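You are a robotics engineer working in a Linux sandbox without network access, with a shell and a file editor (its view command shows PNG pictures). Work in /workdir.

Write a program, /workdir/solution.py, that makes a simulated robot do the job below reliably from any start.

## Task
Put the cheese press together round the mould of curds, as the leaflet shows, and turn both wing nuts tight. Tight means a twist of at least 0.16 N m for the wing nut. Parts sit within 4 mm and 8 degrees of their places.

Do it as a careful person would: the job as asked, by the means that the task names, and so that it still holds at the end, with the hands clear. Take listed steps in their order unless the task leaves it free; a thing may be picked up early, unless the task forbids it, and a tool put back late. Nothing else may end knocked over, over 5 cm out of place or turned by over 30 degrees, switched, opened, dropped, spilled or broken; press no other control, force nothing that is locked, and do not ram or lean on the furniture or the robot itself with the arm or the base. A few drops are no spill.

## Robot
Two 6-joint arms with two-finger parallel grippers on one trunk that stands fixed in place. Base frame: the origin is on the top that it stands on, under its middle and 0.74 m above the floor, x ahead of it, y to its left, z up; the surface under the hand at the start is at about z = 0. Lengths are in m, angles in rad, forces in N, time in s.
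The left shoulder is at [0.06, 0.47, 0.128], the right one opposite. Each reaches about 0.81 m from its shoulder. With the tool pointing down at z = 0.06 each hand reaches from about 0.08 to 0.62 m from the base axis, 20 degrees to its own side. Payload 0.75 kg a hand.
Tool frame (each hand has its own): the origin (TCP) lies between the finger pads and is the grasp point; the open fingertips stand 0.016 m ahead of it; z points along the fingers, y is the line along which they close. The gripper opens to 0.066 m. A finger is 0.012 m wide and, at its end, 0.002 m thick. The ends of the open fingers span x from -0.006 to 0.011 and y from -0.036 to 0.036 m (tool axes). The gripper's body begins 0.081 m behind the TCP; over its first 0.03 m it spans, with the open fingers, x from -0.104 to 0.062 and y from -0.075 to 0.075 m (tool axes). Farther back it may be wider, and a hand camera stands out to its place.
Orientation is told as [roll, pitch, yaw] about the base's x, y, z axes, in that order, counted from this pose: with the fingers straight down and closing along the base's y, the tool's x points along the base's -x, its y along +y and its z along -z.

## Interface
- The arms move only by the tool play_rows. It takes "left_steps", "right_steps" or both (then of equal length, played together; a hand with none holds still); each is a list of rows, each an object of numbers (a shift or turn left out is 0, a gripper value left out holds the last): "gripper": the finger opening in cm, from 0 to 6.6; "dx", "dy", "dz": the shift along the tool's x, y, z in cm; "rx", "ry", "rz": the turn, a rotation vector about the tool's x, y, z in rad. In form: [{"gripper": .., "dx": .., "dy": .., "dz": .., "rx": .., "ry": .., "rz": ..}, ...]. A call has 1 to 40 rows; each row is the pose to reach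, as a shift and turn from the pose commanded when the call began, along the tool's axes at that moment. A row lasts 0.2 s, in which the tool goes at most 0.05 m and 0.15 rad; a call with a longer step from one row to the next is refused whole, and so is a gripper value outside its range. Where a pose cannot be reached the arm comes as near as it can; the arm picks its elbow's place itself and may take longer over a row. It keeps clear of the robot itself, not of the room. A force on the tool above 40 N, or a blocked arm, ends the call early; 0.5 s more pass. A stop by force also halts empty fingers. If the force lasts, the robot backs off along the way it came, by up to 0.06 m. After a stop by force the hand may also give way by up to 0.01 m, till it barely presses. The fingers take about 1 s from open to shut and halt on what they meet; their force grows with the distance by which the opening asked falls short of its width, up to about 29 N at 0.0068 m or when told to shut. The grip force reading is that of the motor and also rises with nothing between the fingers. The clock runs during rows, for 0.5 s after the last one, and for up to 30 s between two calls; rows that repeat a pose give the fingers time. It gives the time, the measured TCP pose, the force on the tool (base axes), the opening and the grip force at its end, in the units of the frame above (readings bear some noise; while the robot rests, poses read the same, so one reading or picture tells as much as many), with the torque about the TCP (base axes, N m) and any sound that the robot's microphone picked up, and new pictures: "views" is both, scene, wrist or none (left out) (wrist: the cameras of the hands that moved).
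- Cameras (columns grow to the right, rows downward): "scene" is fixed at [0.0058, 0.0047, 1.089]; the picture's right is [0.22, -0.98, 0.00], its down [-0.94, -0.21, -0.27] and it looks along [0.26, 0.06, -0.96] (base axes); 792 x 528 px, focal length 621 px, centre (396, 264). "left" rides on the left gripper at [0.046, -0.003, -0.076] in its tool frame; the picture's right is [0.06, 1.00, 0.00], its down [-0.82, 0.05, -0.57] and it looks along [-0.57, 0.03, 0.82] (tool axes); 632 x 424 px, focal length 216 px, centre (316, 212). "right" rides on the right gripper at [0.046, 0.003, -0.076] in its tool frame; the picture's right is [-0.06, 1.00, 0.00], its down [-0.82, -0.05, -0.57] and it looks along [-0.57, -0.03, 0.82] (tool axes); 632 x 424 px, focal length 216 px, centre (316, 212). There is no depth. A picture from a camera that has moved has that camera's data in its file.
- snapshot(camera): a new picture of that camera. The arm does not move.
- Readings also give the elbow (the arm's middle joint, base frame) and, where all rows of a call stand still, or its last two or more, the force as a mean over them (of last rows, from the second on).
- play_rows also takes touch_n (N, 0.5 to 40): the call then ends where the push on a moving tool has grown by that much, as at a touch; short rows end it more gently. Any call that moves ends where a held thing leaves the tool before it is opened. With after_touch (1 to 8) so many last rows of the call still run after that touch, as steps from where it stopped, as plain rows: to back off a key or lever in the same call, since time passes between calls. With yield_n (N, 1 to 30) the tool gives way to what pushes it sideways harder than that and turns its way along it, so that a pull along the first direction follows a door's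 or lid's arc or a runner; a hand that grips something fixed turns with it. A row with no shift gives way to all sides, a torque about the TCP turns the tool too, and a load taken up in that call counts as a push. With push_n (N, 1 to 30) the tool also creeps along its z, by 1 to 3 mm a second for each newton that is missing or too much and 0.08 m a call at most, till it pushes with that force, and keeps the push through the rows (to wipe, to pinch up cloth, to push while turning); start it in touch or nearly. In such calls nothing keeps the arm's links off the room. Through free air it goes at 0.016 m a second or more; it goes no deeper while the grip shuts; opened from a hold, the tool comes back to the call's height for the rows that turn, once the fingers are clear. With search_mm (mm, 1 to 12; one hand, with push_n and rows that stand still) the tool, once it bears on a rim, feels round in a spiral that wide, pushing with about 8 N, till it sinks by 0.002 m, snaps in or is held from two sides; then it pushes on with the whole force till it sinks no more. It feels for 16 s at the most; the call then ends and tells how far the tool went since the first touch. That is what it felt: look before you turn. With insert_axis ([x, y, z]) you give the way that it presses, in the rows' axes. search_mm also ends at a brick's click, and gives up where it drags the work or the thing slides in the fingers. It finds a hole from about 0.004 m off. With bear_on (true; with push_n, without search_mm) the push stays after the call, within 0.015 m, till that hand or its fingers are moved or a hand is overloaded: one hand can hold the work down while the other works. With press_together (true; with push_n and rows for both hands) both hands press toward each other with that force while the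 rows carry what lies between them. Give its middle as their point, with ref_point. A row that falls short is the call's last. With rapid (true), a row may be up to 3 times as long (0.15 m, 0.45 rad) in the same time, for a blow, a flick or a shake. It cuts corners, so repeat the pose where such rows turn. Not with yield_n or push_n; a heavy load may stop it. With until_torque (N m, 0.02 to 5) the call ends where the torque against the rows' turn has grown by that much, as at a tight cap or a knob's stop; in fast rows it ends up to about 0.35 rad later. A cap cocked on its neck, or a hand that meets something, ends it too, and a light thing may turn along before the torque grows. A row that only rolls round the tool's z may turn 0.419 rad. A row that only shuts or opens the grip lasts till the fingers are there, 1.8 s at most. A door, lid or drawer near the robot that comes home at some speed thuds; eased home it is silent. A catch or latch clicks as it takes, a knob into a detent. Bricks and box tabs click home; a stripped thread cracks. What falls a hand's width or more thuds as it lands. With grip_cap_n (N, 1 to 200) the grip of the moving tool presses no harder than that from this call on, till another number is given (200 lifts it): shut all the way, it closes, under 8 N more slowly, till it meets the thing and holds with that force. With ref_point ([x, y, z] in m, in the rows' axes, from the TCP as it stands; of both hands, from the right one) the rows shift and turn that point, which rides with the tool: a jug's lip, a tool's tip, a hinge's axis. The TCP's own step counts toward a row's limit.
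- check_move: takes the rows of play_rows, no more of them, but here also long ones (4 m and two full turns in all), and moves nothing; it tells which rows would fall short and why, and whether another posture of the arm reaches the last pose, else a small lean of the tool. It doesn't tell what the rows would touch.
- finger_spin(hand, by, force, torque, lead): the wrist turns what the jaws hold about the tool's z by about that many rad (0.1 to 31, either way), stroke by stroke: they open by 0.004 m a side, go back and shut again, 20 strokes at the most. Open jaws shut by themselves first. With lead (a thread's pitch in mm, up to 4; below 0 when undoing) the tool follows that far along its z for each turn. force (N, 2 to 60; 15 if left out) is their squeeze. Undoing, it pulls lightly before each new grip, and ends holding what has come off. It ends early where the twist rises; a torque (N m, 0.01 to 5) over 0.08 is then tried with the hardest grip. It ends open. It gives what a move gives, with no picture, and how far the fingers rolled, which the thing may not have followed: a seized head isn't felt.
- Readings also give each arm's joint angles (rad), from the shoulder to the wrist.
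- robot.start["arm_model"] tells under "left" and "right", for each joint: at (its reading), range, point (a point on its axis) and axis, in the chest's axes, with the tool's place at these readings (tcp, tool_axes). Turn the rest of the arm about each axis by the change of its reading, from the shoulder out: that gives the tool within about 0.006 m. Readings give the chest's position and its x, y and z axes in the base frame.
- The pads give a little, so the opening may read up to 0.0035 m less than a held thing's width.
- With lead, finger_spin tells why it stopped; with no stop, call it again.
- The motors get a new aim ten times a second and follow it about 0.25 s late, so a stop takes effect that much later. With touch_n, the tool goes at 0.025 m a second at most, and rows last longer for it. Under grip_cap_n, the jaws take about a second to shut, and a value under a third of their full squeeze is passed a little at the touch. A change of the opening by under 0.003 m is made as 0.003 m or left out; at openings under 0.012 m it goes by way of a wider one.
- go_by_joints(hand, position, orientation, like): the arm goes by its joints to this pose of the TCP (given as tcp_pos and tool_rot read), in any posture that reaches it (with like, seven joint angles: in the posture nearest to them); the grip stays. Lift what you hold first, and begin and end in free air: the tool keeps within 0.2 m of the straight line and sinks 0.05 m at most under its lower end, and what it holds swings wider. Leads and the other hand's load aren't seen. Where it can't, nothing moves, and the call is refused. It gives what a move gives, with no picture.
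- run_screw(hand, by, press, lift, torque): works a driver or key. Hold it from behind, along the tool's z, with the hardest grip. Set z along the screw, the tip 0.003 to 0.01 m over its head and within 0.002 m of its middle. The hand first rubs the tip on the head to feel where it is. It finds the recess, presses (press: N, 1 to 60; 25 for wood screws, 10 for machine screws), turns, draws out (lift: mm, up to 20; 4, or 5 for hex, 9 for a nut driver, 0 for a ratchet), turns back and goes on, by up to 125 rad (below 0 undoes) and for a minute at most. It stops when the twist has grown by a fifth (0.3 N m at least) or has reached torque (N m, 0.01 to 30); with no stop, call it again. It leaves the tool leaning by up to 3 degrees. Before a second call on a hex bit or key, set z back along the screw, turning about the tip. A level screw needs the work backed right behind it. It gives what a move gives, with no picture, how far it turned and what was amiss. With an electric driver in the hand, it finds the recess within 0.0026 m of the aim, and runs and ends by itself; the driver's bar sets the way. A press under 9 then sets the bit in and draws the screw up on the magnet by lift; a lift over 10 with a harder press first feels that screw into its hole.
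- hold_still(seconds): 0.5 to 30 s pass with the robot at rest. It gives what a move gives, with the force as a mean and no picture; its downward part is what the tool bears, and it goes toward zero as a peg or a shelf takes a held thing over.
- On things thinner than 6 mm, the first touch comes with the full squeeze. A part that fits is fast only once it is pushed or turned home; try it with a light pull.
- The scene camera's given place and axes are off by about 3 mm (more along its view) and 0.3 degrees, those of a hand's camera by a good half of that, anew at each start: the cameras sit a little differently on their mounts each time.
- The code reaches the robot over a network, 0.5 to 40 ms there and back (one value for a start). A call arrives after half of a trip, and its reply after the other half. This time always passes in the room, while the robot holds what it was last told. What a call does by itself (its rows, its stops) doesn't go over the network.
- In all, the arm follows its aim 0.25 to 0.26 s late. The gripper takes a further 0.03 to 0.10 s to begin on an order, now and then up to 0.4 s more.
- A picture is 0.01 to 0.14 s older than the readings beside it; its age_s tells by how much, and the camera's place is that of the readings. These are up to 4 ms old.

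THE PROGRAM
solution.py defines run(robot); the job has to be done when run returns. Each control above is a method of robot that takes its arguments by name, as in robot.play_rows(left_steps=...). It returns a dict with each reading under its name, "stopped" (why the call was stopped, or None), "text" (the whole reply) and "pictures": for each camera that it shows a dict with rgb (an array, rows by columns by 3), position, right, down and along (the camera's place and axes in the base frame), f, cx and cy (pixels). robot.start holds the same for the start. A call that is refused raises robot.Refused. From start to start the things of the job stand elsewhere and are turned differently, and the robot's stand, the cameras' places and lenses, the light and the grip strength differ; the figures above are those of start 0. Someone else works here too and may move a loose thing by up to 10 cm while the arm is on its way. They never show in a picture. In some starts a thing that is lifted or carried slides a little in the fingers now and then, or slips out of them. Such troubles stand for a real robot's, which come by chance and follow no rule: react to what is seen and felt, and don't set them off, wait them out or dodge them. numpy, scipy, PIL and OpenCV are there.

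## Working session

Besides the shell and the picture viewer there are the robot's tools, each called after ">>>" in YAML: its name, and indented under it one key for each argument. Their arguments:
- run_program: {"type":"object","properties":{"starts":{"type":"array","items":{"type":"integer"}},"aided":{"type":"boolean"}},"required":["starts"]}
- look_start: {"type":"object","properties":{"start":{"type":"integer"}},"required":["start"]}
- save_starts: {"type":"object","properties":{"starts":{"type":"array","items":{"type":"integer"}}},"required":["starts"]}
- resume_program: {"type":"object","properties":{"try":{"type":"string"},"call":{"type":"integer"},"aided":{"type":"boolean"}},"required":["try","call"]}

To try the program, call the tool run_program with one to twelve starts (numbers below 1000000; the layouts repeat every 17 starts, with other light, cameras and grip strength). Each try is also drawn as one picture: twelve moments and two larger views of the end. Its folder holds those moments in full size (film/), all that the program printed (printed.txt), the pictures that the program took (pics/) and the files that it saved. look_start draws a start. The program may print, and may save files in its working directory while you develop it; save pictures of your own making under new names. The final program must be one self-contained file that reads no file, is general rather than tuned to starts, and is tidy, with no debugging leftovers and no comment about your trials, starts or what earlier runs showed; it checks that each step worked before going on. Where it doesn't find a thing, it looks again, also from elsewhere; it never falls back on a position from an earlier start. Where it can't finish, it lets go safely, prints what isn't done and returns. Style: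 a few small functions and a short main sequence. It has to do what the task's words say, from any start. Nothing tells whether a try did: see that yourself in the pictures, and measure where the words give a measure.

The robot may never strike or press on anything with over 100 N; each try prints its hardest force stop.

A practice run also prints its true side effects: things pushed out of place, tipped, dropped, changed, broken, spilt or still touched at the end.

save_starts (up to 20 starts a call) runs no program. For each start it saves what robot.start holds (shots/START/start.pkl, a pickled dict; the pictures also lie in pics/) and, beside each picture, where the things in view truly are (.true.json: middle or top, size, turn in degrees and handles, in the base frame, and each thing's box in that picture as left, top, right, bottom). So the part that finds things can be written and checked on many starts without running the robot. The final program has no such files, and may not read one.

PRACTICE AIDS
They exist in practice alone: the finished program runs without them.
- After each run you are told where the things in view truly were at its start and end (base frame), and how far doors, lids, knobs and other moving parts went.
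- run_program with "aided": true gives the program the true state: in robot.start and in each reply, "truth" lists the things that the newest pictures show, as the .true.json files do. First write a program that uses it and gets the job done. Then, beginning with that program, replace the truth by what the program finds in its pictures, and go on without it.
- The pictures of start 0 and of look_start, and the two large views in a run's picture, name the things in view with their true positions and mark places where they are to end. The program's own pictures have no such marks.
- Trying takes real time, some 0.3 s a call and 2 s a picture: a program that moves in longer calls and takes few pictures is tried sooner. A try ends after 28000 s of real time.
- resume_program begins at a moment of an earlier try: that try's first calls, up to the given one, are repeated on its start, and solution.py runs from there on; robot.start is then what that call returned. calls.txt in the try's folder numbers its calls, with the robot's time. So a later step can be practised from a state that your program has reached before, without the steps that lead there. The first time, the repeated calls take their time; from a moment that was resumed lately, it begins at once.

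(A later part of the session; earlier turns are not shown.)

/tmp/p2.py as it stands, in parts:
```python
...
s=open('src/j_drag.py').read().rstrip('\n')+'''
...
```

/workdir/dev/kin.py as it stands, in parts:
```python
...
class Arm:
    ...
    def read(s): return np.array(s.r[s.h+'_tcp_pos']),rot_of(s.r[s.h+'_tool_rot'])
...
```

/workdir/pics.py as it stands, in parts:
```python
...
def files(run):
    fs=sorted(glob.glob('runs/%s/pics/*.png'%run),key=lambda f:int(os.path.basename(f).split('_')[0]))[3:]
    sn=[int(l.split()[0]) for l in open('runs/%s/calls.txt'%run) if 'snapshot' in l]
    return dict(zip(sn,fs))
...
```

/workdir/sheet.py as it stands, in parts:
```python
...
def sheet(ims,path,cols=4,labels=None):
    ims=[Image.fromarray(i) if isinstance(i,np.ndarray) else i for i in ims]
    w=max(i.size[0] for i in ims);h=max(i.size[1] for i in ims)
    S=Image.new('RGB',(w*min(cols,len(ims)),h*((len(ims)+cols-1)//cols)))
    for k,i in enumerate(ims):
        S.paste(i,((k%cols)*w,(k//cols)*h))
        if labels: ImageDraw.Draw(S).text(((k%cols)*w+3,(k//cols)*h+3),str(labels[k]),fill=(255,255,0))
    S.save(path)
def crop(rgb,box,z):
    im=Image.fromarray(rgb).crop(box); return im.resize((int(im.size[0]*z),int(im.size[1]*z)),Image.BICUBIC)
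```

View /workdir/v/s.png

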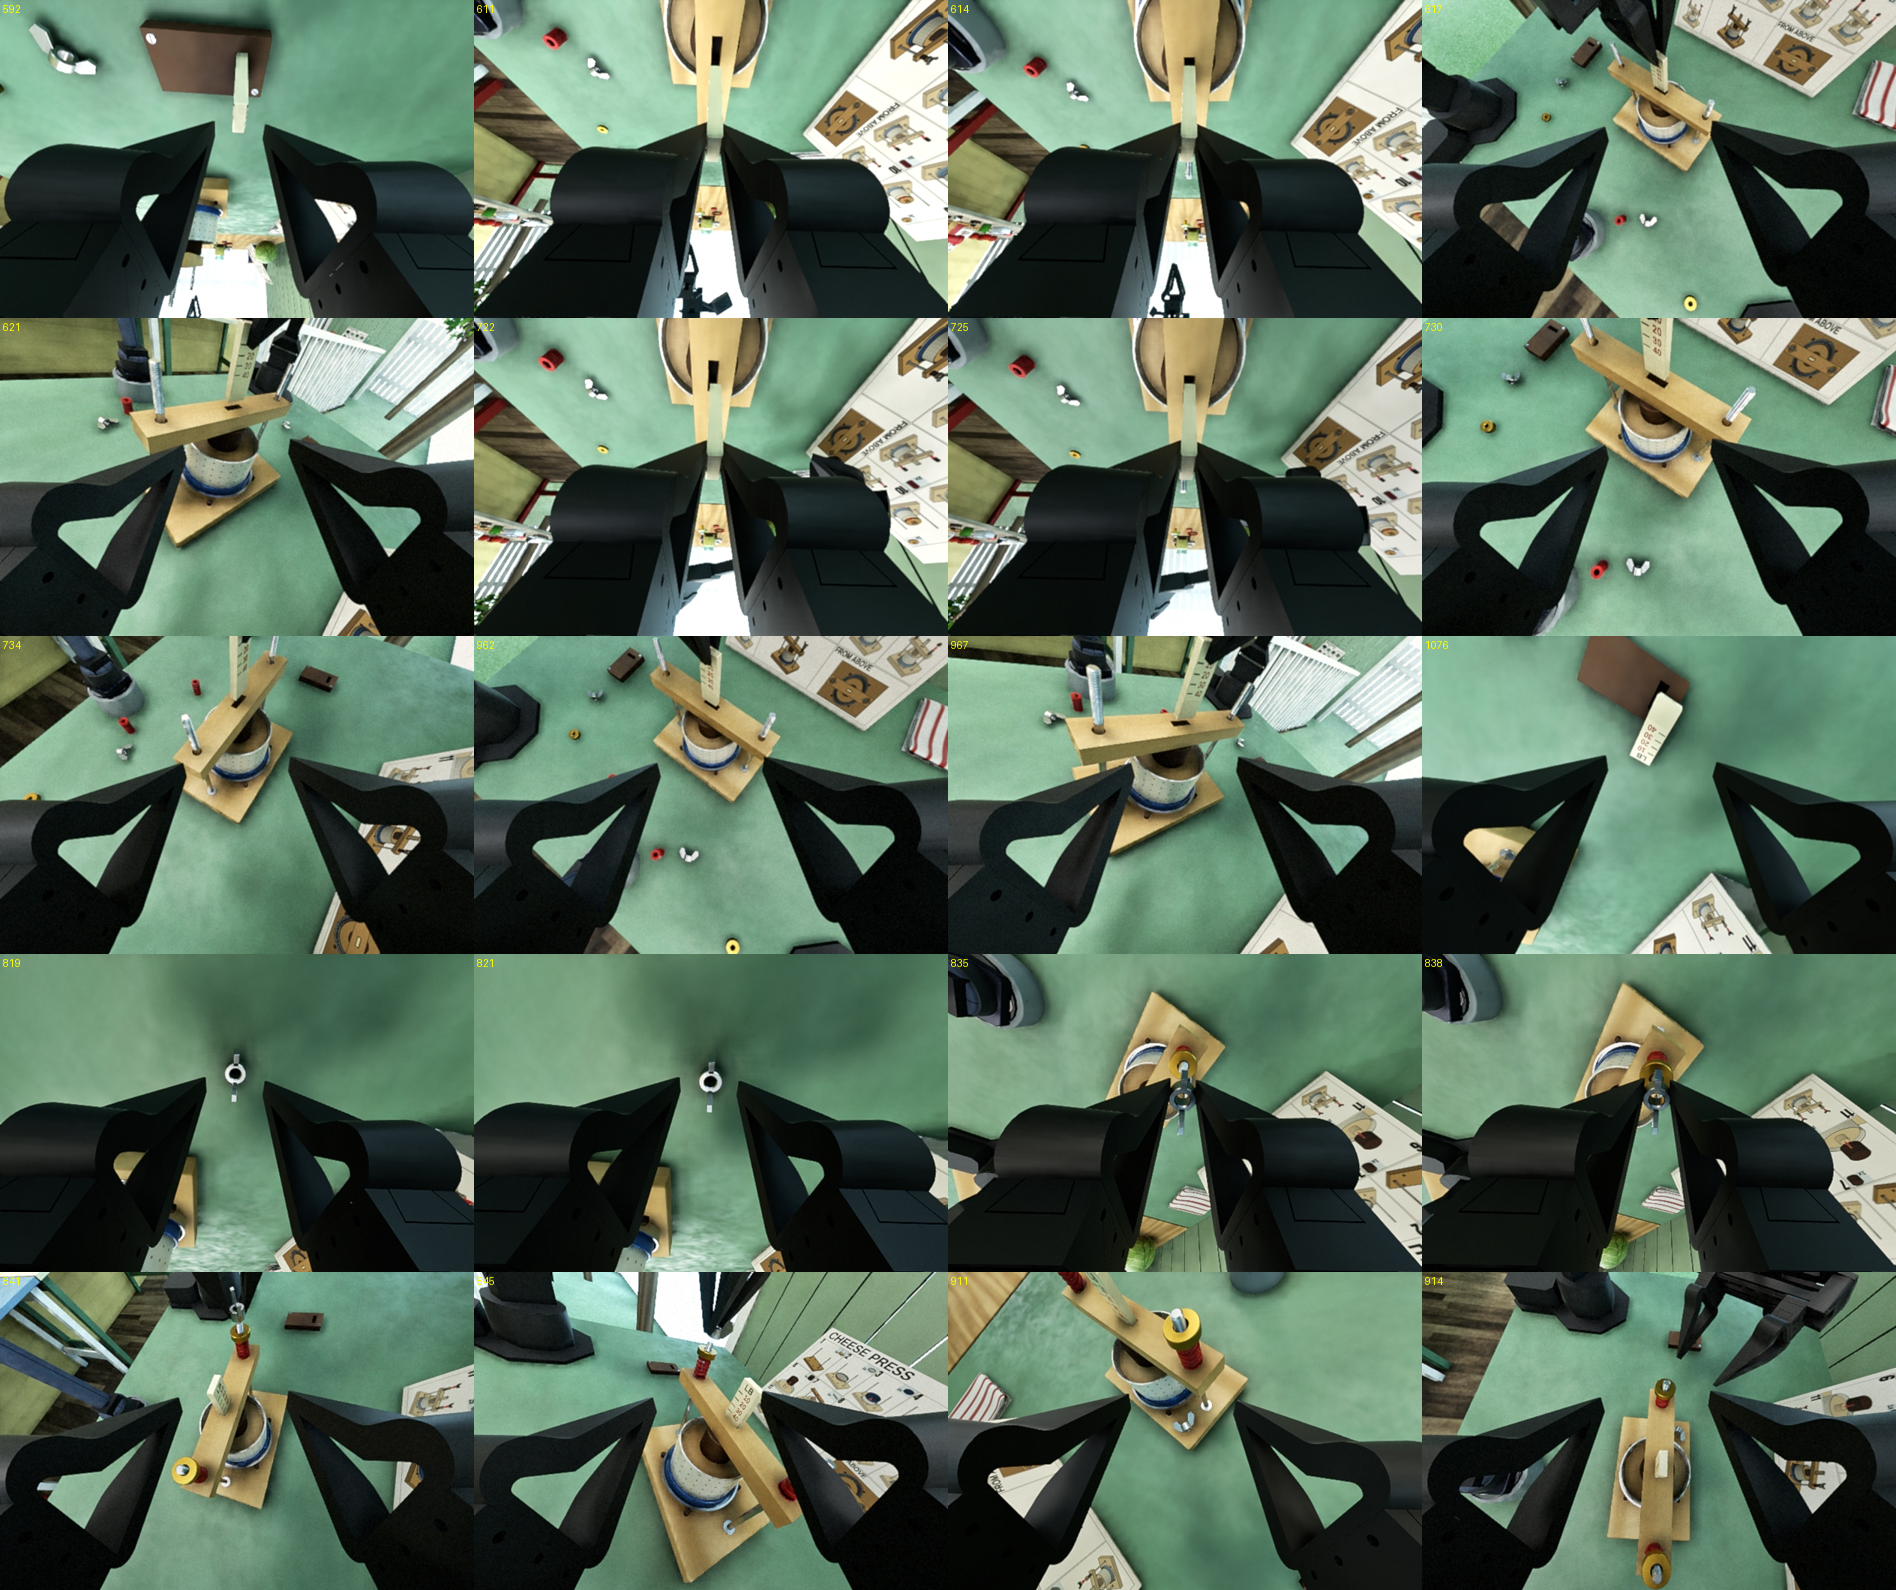

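```bash
cd /workdir && python - <<'E'
from pics import *
A=files('067_start118')
cs={617:(535,95),621:(315,85),730:(315,55),734:(315,65),962:(315,70),967:(315,85),614:(320,110),725:(320,110)}
sheet([Image.open(A[n]).crop((x-80,y-80,x+80,y+80)).resize((480,480),Image.LANCZOS) for n,(x,y) in cs.items()],'v/s.png',4,[str(n) for n in cs])
print(open(A[730][:-3]+'json').read())
E
cat src/b_shapes.py | sed -n '60,125p'; sed -n '/^class Fit/,$p' src/c_sight.py; sed -n '/^class Part/,/^class [A-Z]/p' src/e_room.py
```

```text
{"position": [0.2025, -0.0704, 0.3098], "right": [0.5974, -0.8011, 0.0355], "down": [-0.7782, -0.5898, -0.2157], "along": [0.1937, 0.1013, -0.9759], "f": 216.4, "cx": 316.0, "cy": 212.0, "age_s": 0.014}
def skin(shape, spacing):
    """Points spread over a shape's surface."""
    points = []
    for solid in shape:
        for a, b, c in [] if solid.flat else solid.corners[ConvexHull(solid.corners).simplices]:
            steps = np.linspace(0, 1, int(2 * max(norm(a - b), norm(b - c), norm(c - a)) / spacing) + 2)
            points += [a + u * (b - a) + v * (c - a) for u in steps for v in steps if u + v < 1.001]
    points = np.array(points)
    points = points[np.argsort(-norm(points - points.mean(0), axis=1))]
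    return points[np.unique(np.round(points / spacing), axis=0, return_index=True)[1]]


PAD_X = 2.9
FINGERS = {side: [finger(side, 58), box("black", (-26, 32), (0, side * 42), (-80, -52))] for side in (1, -1)}
HAND_SHAPE = [box("black", (-38, 36), (-77, 77), (-105, -75)), box("black", (-38, 30), (-46, 46), (-225, -105)),
              box("black", (-108, -38), (-26, 26), (-138, -93)), box("black", (30, 62), (-13, 13), (-102, -72))]
FINGER_SKIN, HAND_SKIN = skin(FINGERS[1], 0.008), skin(HAND_SHAPE, 0.013)

ROD_X, ROD_TOP = 88 * MM, 199.2 * MM
ROD = [drum(None, (3.75, z0), (3.75, z1)) for z0, z1 in ((31, 75), (75, 120), (120, 160))] + \
      [drum("steel", (3.7, 160), (3.7, 198.5), (3, 199.2)), drum("steel", (8.5, 29.6), (8.5, 31))]
BASE = [box(None, (-111.5, 111.5), (-71.7, 71.7), (4.9, 29.6)), box("wood", (-111.5, 111.5), (-71.7, 71.7), (29.6,), FACE)] + \
       [Solid(solid.corners / MM + X * x, solid.colour) for solid in ROD for x in (-88, 88)] + \
       [drum("dark wood", (3.45, 29.6), (3.45, 38.1), at=(x, y)) for x in (-47.35, 47.35) for y in (-47.35, 47.35)]
SHAPES = {
    "base": BASE,
    "tray": [drum(None, (61.5, 0), (63, 13)), face("tin", 63, 13), mouth("tin", 59.8, 13)],
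    "dish": [drum("blue", (56.2, 0), (56.5, 22)), face("blue", 56.5, 22), mouth("blue", 52.4, 22)],
    "mould": [drum("white", (52, 0), (52, 70)), face("white", 52, 70), mouth("white", 49, 70)],
    "follower": [drum("wood", (47.9, 0), (47.9, 11.8)), face("wood", 47.9, 11.8),
                 drum("wood", (13, 11.8), (13, 29.6)), face("wood", 13, 29.6)],
    "block": [drum("dark wood", (24, 0), (24, 32), (22, 34)), face("dark wood", 24, 32)],
    "bar": [box("wood", (-108, 108), (-18, 18), (0, 20)), box("wood", (-108, 108), (-18, 18), (20,), FACE),
            box("wood", (-12.7, 12.7), (-4.7, 4.7), (20,), HOLE), *(mouth("wood", 4.7, 20, (x, 0)) for x in (88, -88))],
    "gauge": [box("cream", (-12, 12), (-4.1, 4.1), (0, 68))],
    "spring": [drum("red", (9.45, 0), (9.45, 30)), mouth("red", 4.85, 30)],
    "collar": [drum(None, (12.25, 0), (12.25, 7.8)), face("brass", 12.25, 7.8), mouth("brass", 4.65, 7.8)],
    "nut": [drum("steel", (7.7, 0), (7.7, 10.8)), face(None, 7.7, 10.8), mouth(None, 3.7, 10.4), wing(1), wing(-1)],
}
STACK = ("tray", "dish", "mould", "follower", "block")
ROUND = (*STACK, "spring", "collar")
FRAME = ("base", "bar", "gauge", "spring", "collar")
HOLDER = [box("dark wood", (-23, 23), (-69, 17), (-2, 11))]
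ARM_FOOT = [drum(None, (r, 0), (r, z)) for r, z in ((112, 30), (100, 90), (70, 200))]
CAMERA_POST = [drum(None, (52, 0), (52, 60)), box(None, (-150, 35), (-35, 35), (0, 900))]
LEAFLET = [box(None, (z / 2 - 30, 195), (-212, 212), (0, z)) for z in (60, 110, 160, 210, 268)]
class Fit:
    """A shape at a pose that may be off by spread (three shifts, three turns).

    Once refined, count is how many points of its outline were in view, support the share of them
    that lay on edges, weakest that share among the points that fix it in its weakest level direction,
    and information what the pictures alone say about the pose.
    """

    def __init__(self, shape, T, spread):
        self.shape, self.T, self.spread = shape, T, spread
        self.count, self.support, self.weakest, self.information = 0, 0.0, 0.0, np.zeros((6, 6))


def refine(views, fits, others=(), reaches=(2.5, 2, 1.5), shake=(1e-6,) * 6):
    """Moves the fits, and the cameras within shake, till all outlines lie on the pictures' edges."""
    items = [*fits, *views]
    guesses = [item.T for item in items]
    prior = np.diag(1 / np.concatenate([fit.spread for fit in fits] + [shake] * len(views)) ** 2)
    slot = dict(zip(items, np.arange(len(prior)).reshape(-1, 6)))
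    for reach in reaches:
        outlines = [(fit, view, Outline(view, fit.shape, fit.T, [*others, *((f.shape, f.T) for f in fits if f is not fit)]))
                    for fit in fits for view in views]
        outlines = [(fit, view, line, *line.edges(view, reach)) for fit, view, line in outlines if len(line.points) > 3]
        for _ in range(4):
            information, pull, hits = 0 * prior, np.zeros(len(prior)), {fit: [] for fit in fits}
            for fit, view, line, offsets, trust in outlines:
                shift, slopes = line.linearise(view, fit.T)
                miss, both = offsets - shift, np.r_[slot[fit], slot[view]]
                weight = trust / (1 + (miss / max(0.5, reach / 4)) ** 2) / 0.4 ** 2
                # A whole outline may show a little too wide or too narrow; that tells nothing of its distance.
                weighted = (slopes - weight @ slopes / (weight.sum() + 1 / 0.4 ** 2)) * weight[:, None]
                information[np.ix_(both, both)] += weighted.T @ slopes
                pull[both] += weighted.T @ miss
                hits[fit].append(np.c_[(abs(miss) < 1) * np.clip(trust / 0.35, 0, 1), slopes[:, :2]])
            pull += prior @ np.concatenate([change(item.T, guess) for item, guess in zip(items, guesses)])
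            for item, step in zip(items, np.linalg.solve(information + prior, pull).reshape(-1, 6)):
                item.T = moved(item.T, step[:3], step[3:])
    for fit in fits:
        hit, level = np.split(np.vstack(hits[fit] or [np.zeros((0, 3))]), [1], axis=1)
        level = abs(level / (norm(level, axis=1, keepdims=True) + 1e-9) @ ring(1, 0)[:12, :2].T) ** 4
        fit.count, fit.support = len(hit), hit.sum() / max(len(hit), 6)
        fit.weakest = ((hit * level).sum(0) / np.maximum(level.sum(0), 1)).min()
        fit.information = information[np.ix_(slot[fit], slot[fit])]
    return fits[0]


def best_shift(view, shape, T, reach, others=()):
    """The shift in the picture, up to reach pixels, that lays the outline best on its colours."""
    outline = Outline(view, shape, T, others, spacing=5)
    if len(outline.points) < 6:
        return np.zeros(2)
    steps = np.linspace(-reach, reach, 2 * min(int(reach), 22) + 1)
    shifts = np.array(list(itertools.product(steps, steps)))
    band = 1.5 + steps[1] - steps[0]
    inside, outside = (outline.along(view, (outline.pixels + k * outline.normals)[:, None] + shifts)
                       for k in (-band, band))
    return shifts[((inside - outside).mean(0) - 0.03 * (norm(shifts, axis=1) / reach) ** 2).argmax()]


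def search(views, fit, others=(), reach=9):
    """Moves a fit to where, among many poses within its spread, most of its outline meets edges."""
    lines = [(view, Outline(view, fit.shape, fit.T, others)) for view in views]
    lines = [(view, line) for view, line in lines if len(line.points) > 3]
    if not lines:
        return
    peaks = np.vstack([line.scan(view, reach)[2] for view, line in lines]) ** 0.5
    slopes = np.vstack([line.linearise(view, fit.T)[1][:, :6] for view, line in lines]) * fit.spread
    steps, rows = np.arange(peaks.shape[1]), np.arange(len(peaks))
    random, best = np.random.default_rng(0), np.zeros((1, 6))
    for blur in (4, 2.8, 2, 1.6, 1.3, 1, 0.8, 0.7, 0.6):
        worth = (peaks[:, None] * np.exp(-0.5 * ((steps[:, None] - steps) / 2 / min(blur, 1.6)) ** 2).astype(np.float32)).max(2)
        scatter = np.linalg.cholesky(inv(np.eye(6) + 3 * slopes.T @ slopes / len(rows) / blur ** 2))
        tried = np.vstack([best, best[random.integers(len(best), size=1200)] + random.normal(size=(1200, 6)) @ scatter.T])
        at = np.clip(np.rint(2 * tried @ slopes.T + steps.mean()), 0, steps[-1]).astype(int)
        best = tried[np.argsort(0.002 * (tried ** 2).sum(1) - worth[rows, at].mean(1))[:int(40 * blur)]]
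    fit.T = moved(fit.T, *np.split(best[0] * fit.spread, 2))


def locate(view, shape, T, spread, reach, others=(), slide=False):
    """Fits a shape whose place in the picture may be off by up to reach pixels; with slide it keeps its height."""
    while reach > 8:
        pixel, depth = view.project(T[:3, 3])
        eye, ray = view.T[:3, 3], view.rays(pixel + best_shift(view, shape, T, reach, others))
        T = pose(eye + ray * ((T[2, 3] - eye[2]) / ray[2] if slide else depth), T[:3, :3])
        reach /= 4
    fit = Fit(shape, T, spread)
    search([view], fit, others)
    return refine([view], [fit], others)


class Part:
    """One part of the press.  Once it is fitted, seat is its pose on the base."""

    def __init__(self, kind, T):
        self.kind, self.T, self.origin, self.seat, self.checked = kind, T, T, None, False
        self.shape = SHAPES[kind]
        self.skin = skin(self.shape, 0.012)
        self.size = np.ptp(self.skin, axis=0).max()

    def adopted(self, seen):
        """Its pose as seen; a round part keeps the turn about its axis that it had."""
        if self.kind not in ROUND:
            return seen
        return moved(self.T, seen[:3, 3] - self.T[:3, 3], np.cross(self.T[:3, 2], seen[:3, 2]))


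def joined(parts, origin):
    """Fitted parts as one shape, about an origin on the base."""
    return [Solid(apply(inv(origin) @ part.seat, solid.corners) / MM, solid.colour, solid.flat)
            for part in parts for solid in part.shape]


def outlines(shape, T):
    """Each solid as an upright prism with a rounded rectangle under it: place, turn, half sides, radius, bottom, top."""
    for solid in shape:
        if not solid.flat:
            corners = apply(T, solid.corners).astype(np.float32)
            (x, y), (a, b), angle = cv2.minAreaRect(corners[:, :2].copy())
            centre, radius = cv2.minEnclosingCircle(corners[:, :2].copy())
            round_one = np.pi * radius ** 2 < a * b
            plan = (*centre, 0, 0, 0, radius) if round_one else (x, y, angle * DEG, a / 2, b / 2, 0)
            yield *plan, corners[:, 2].min(), corners[:, 2].max()


class Obstacles:
```

View /workdir/v/s.png

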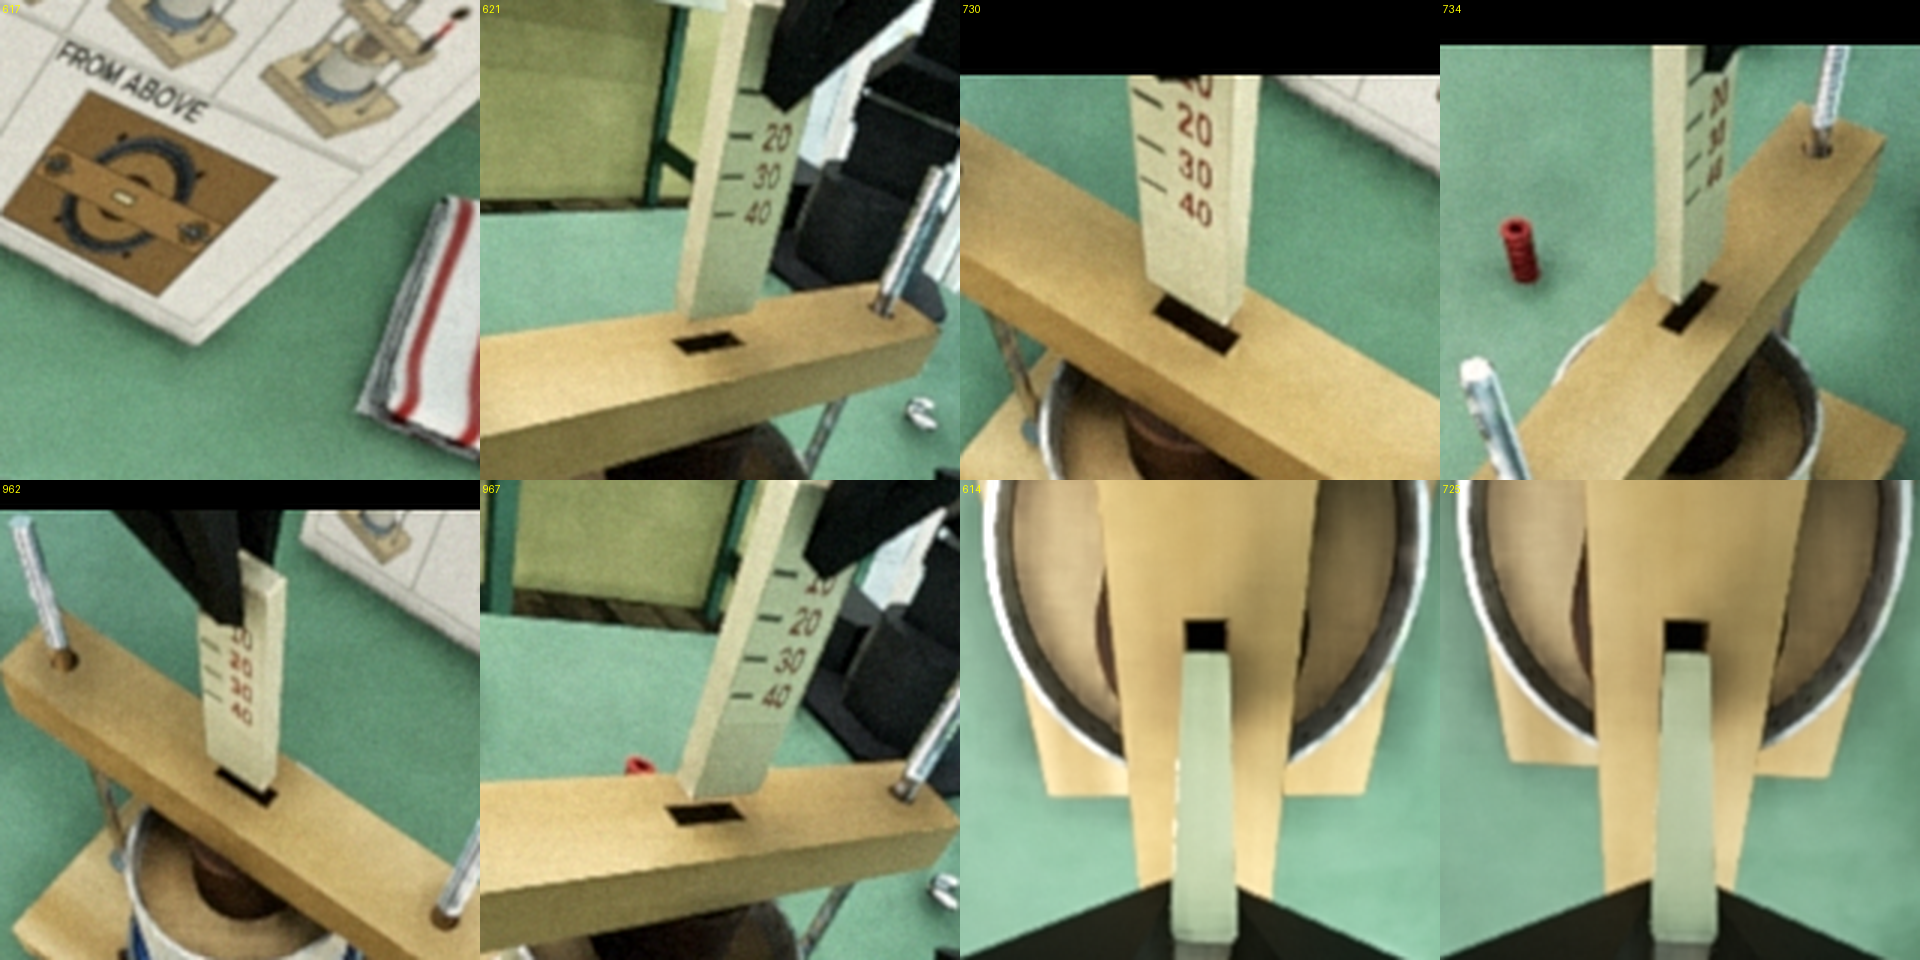

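```bash
cd /workdir && cmp solution.py clean_065.py && echo same && wc -l solution.py && grep -n "def put_aside" -A45 solution.py
```

```text
same
2174 solution.py
1562:def put_aside(room, arm):
1563-    """Puts the held part back where it came from, or else on any free place; it may have slid up between the fingers."""
1564-    part, slid_up = arm.held, 7 * MM * Z
1565-    room.park(arm.other)
1566-    obstacles = Obstacles(room.fixed + room.things(part), table=False)
1567-    for T in itertools.chain([part.origin], itertools.islice(free_places(room, part), 100)):
1568-        hands = [moved(T @ twist @ inv(arm.grasp), slid_up) for twist in turns(part.kind)]
1569-        hand = best_hold(arm, obstacles, hands, arm.gap + 0.014, HOVER)[1]
1570-        if hand is not None and room.route(arm, arm.hand, moved(hand, Z * HOVER - slid_up), arm.gap):
1571-            return set_down(room, arm, moved(hand, -slid_up) @ arm.grasp)
1572-    raise Setback("there is nowhere to put the %s down" % part.kind)
1573-
1574-
1575-# ---------------------------------------------------------------- measuring on the press
1576-
1577-SHAKE = np.repeat([3 * MM, 0.6 * DEG], 3)
1578-ROUGH = np.array([4 * MM, 4 * MM, 3 * MM, 0.8 * DEG, 0.8 * DEG, 2 * DEG])
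1579-SEATED = np.array([1.2 * MM, 1.2 * MM, 0.5 * MM, 0.3 * DEG, 0.3 * DEG, 0.3 * DEG])
1580-CARRIED = np.array([2.5 * MM, 2.5 * MM, 2 * MM, 1.2 * DEG, 1.2 * DEG, 1.5 * DEG])
1581-
1582-
1583-def telling(room, camera, part):
1584-    """What a camera would learn about where a part is relative to the base, as an information matrix."""
1585-    own, base = (Outline(camera, p.shape, p.T, room.things(p)).linearise(camera, p.T)[1] for p in (part, room.base))
1586-    shift, eye = own[:, :3], np.vstack([own[:, 6:], base[:, 6:]])
1587-    coupled = shift.T @ own[:, 6:]
1588-    information = shift.T @ shift - coupled @ inv(eye.T @ eye + np.diag((2 * SHAKE) ** -2)) @ coupled.T
1589-    ray = unit(part.T[:3, 3] - camera.T[:3, 3])
1590-    across = np.eye(3) - np.outer(ray, ray)
1591-    return across @ information @ across / 9 * (len(base) > 110)
1592-
1593-
1594-def lookout(room, arm, part, known):
1595-    """Moves an arm to where its camera adds most to what is known about a part's place, unless it is there."""
1596-    def doubt(T):
1597-        return np.trace(inv(known + telling(room, Camera(arm.lens, T @ arm.mount, arm.hiders(T)), part))[:2, :2])
1598-
1599-    point, near = apply(part.T, part.skin.mean(0)) - 0.02 * Z, 0.11 + 0.4 * part.size
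1600-    poses = itertools.islice(viewpoints(room, arm, point, (0.1, 1.0), (near, near + 0.18)), 30)
1601-    options, present = sorted(((doubt(T), T) for T in poses), key=lambda option: option[0]), doubt(arm.hand)
1602-    room.travel_to_any(arm, [T for doubt, T in options[:8] if doubt < 0.8 * present])
1603-
1604-
1605-def press_view(room, arm, part, slack):
1606-    """A look at the press near a part, with the camera's pose made to agree with it; None if it does not show.
1607-
```

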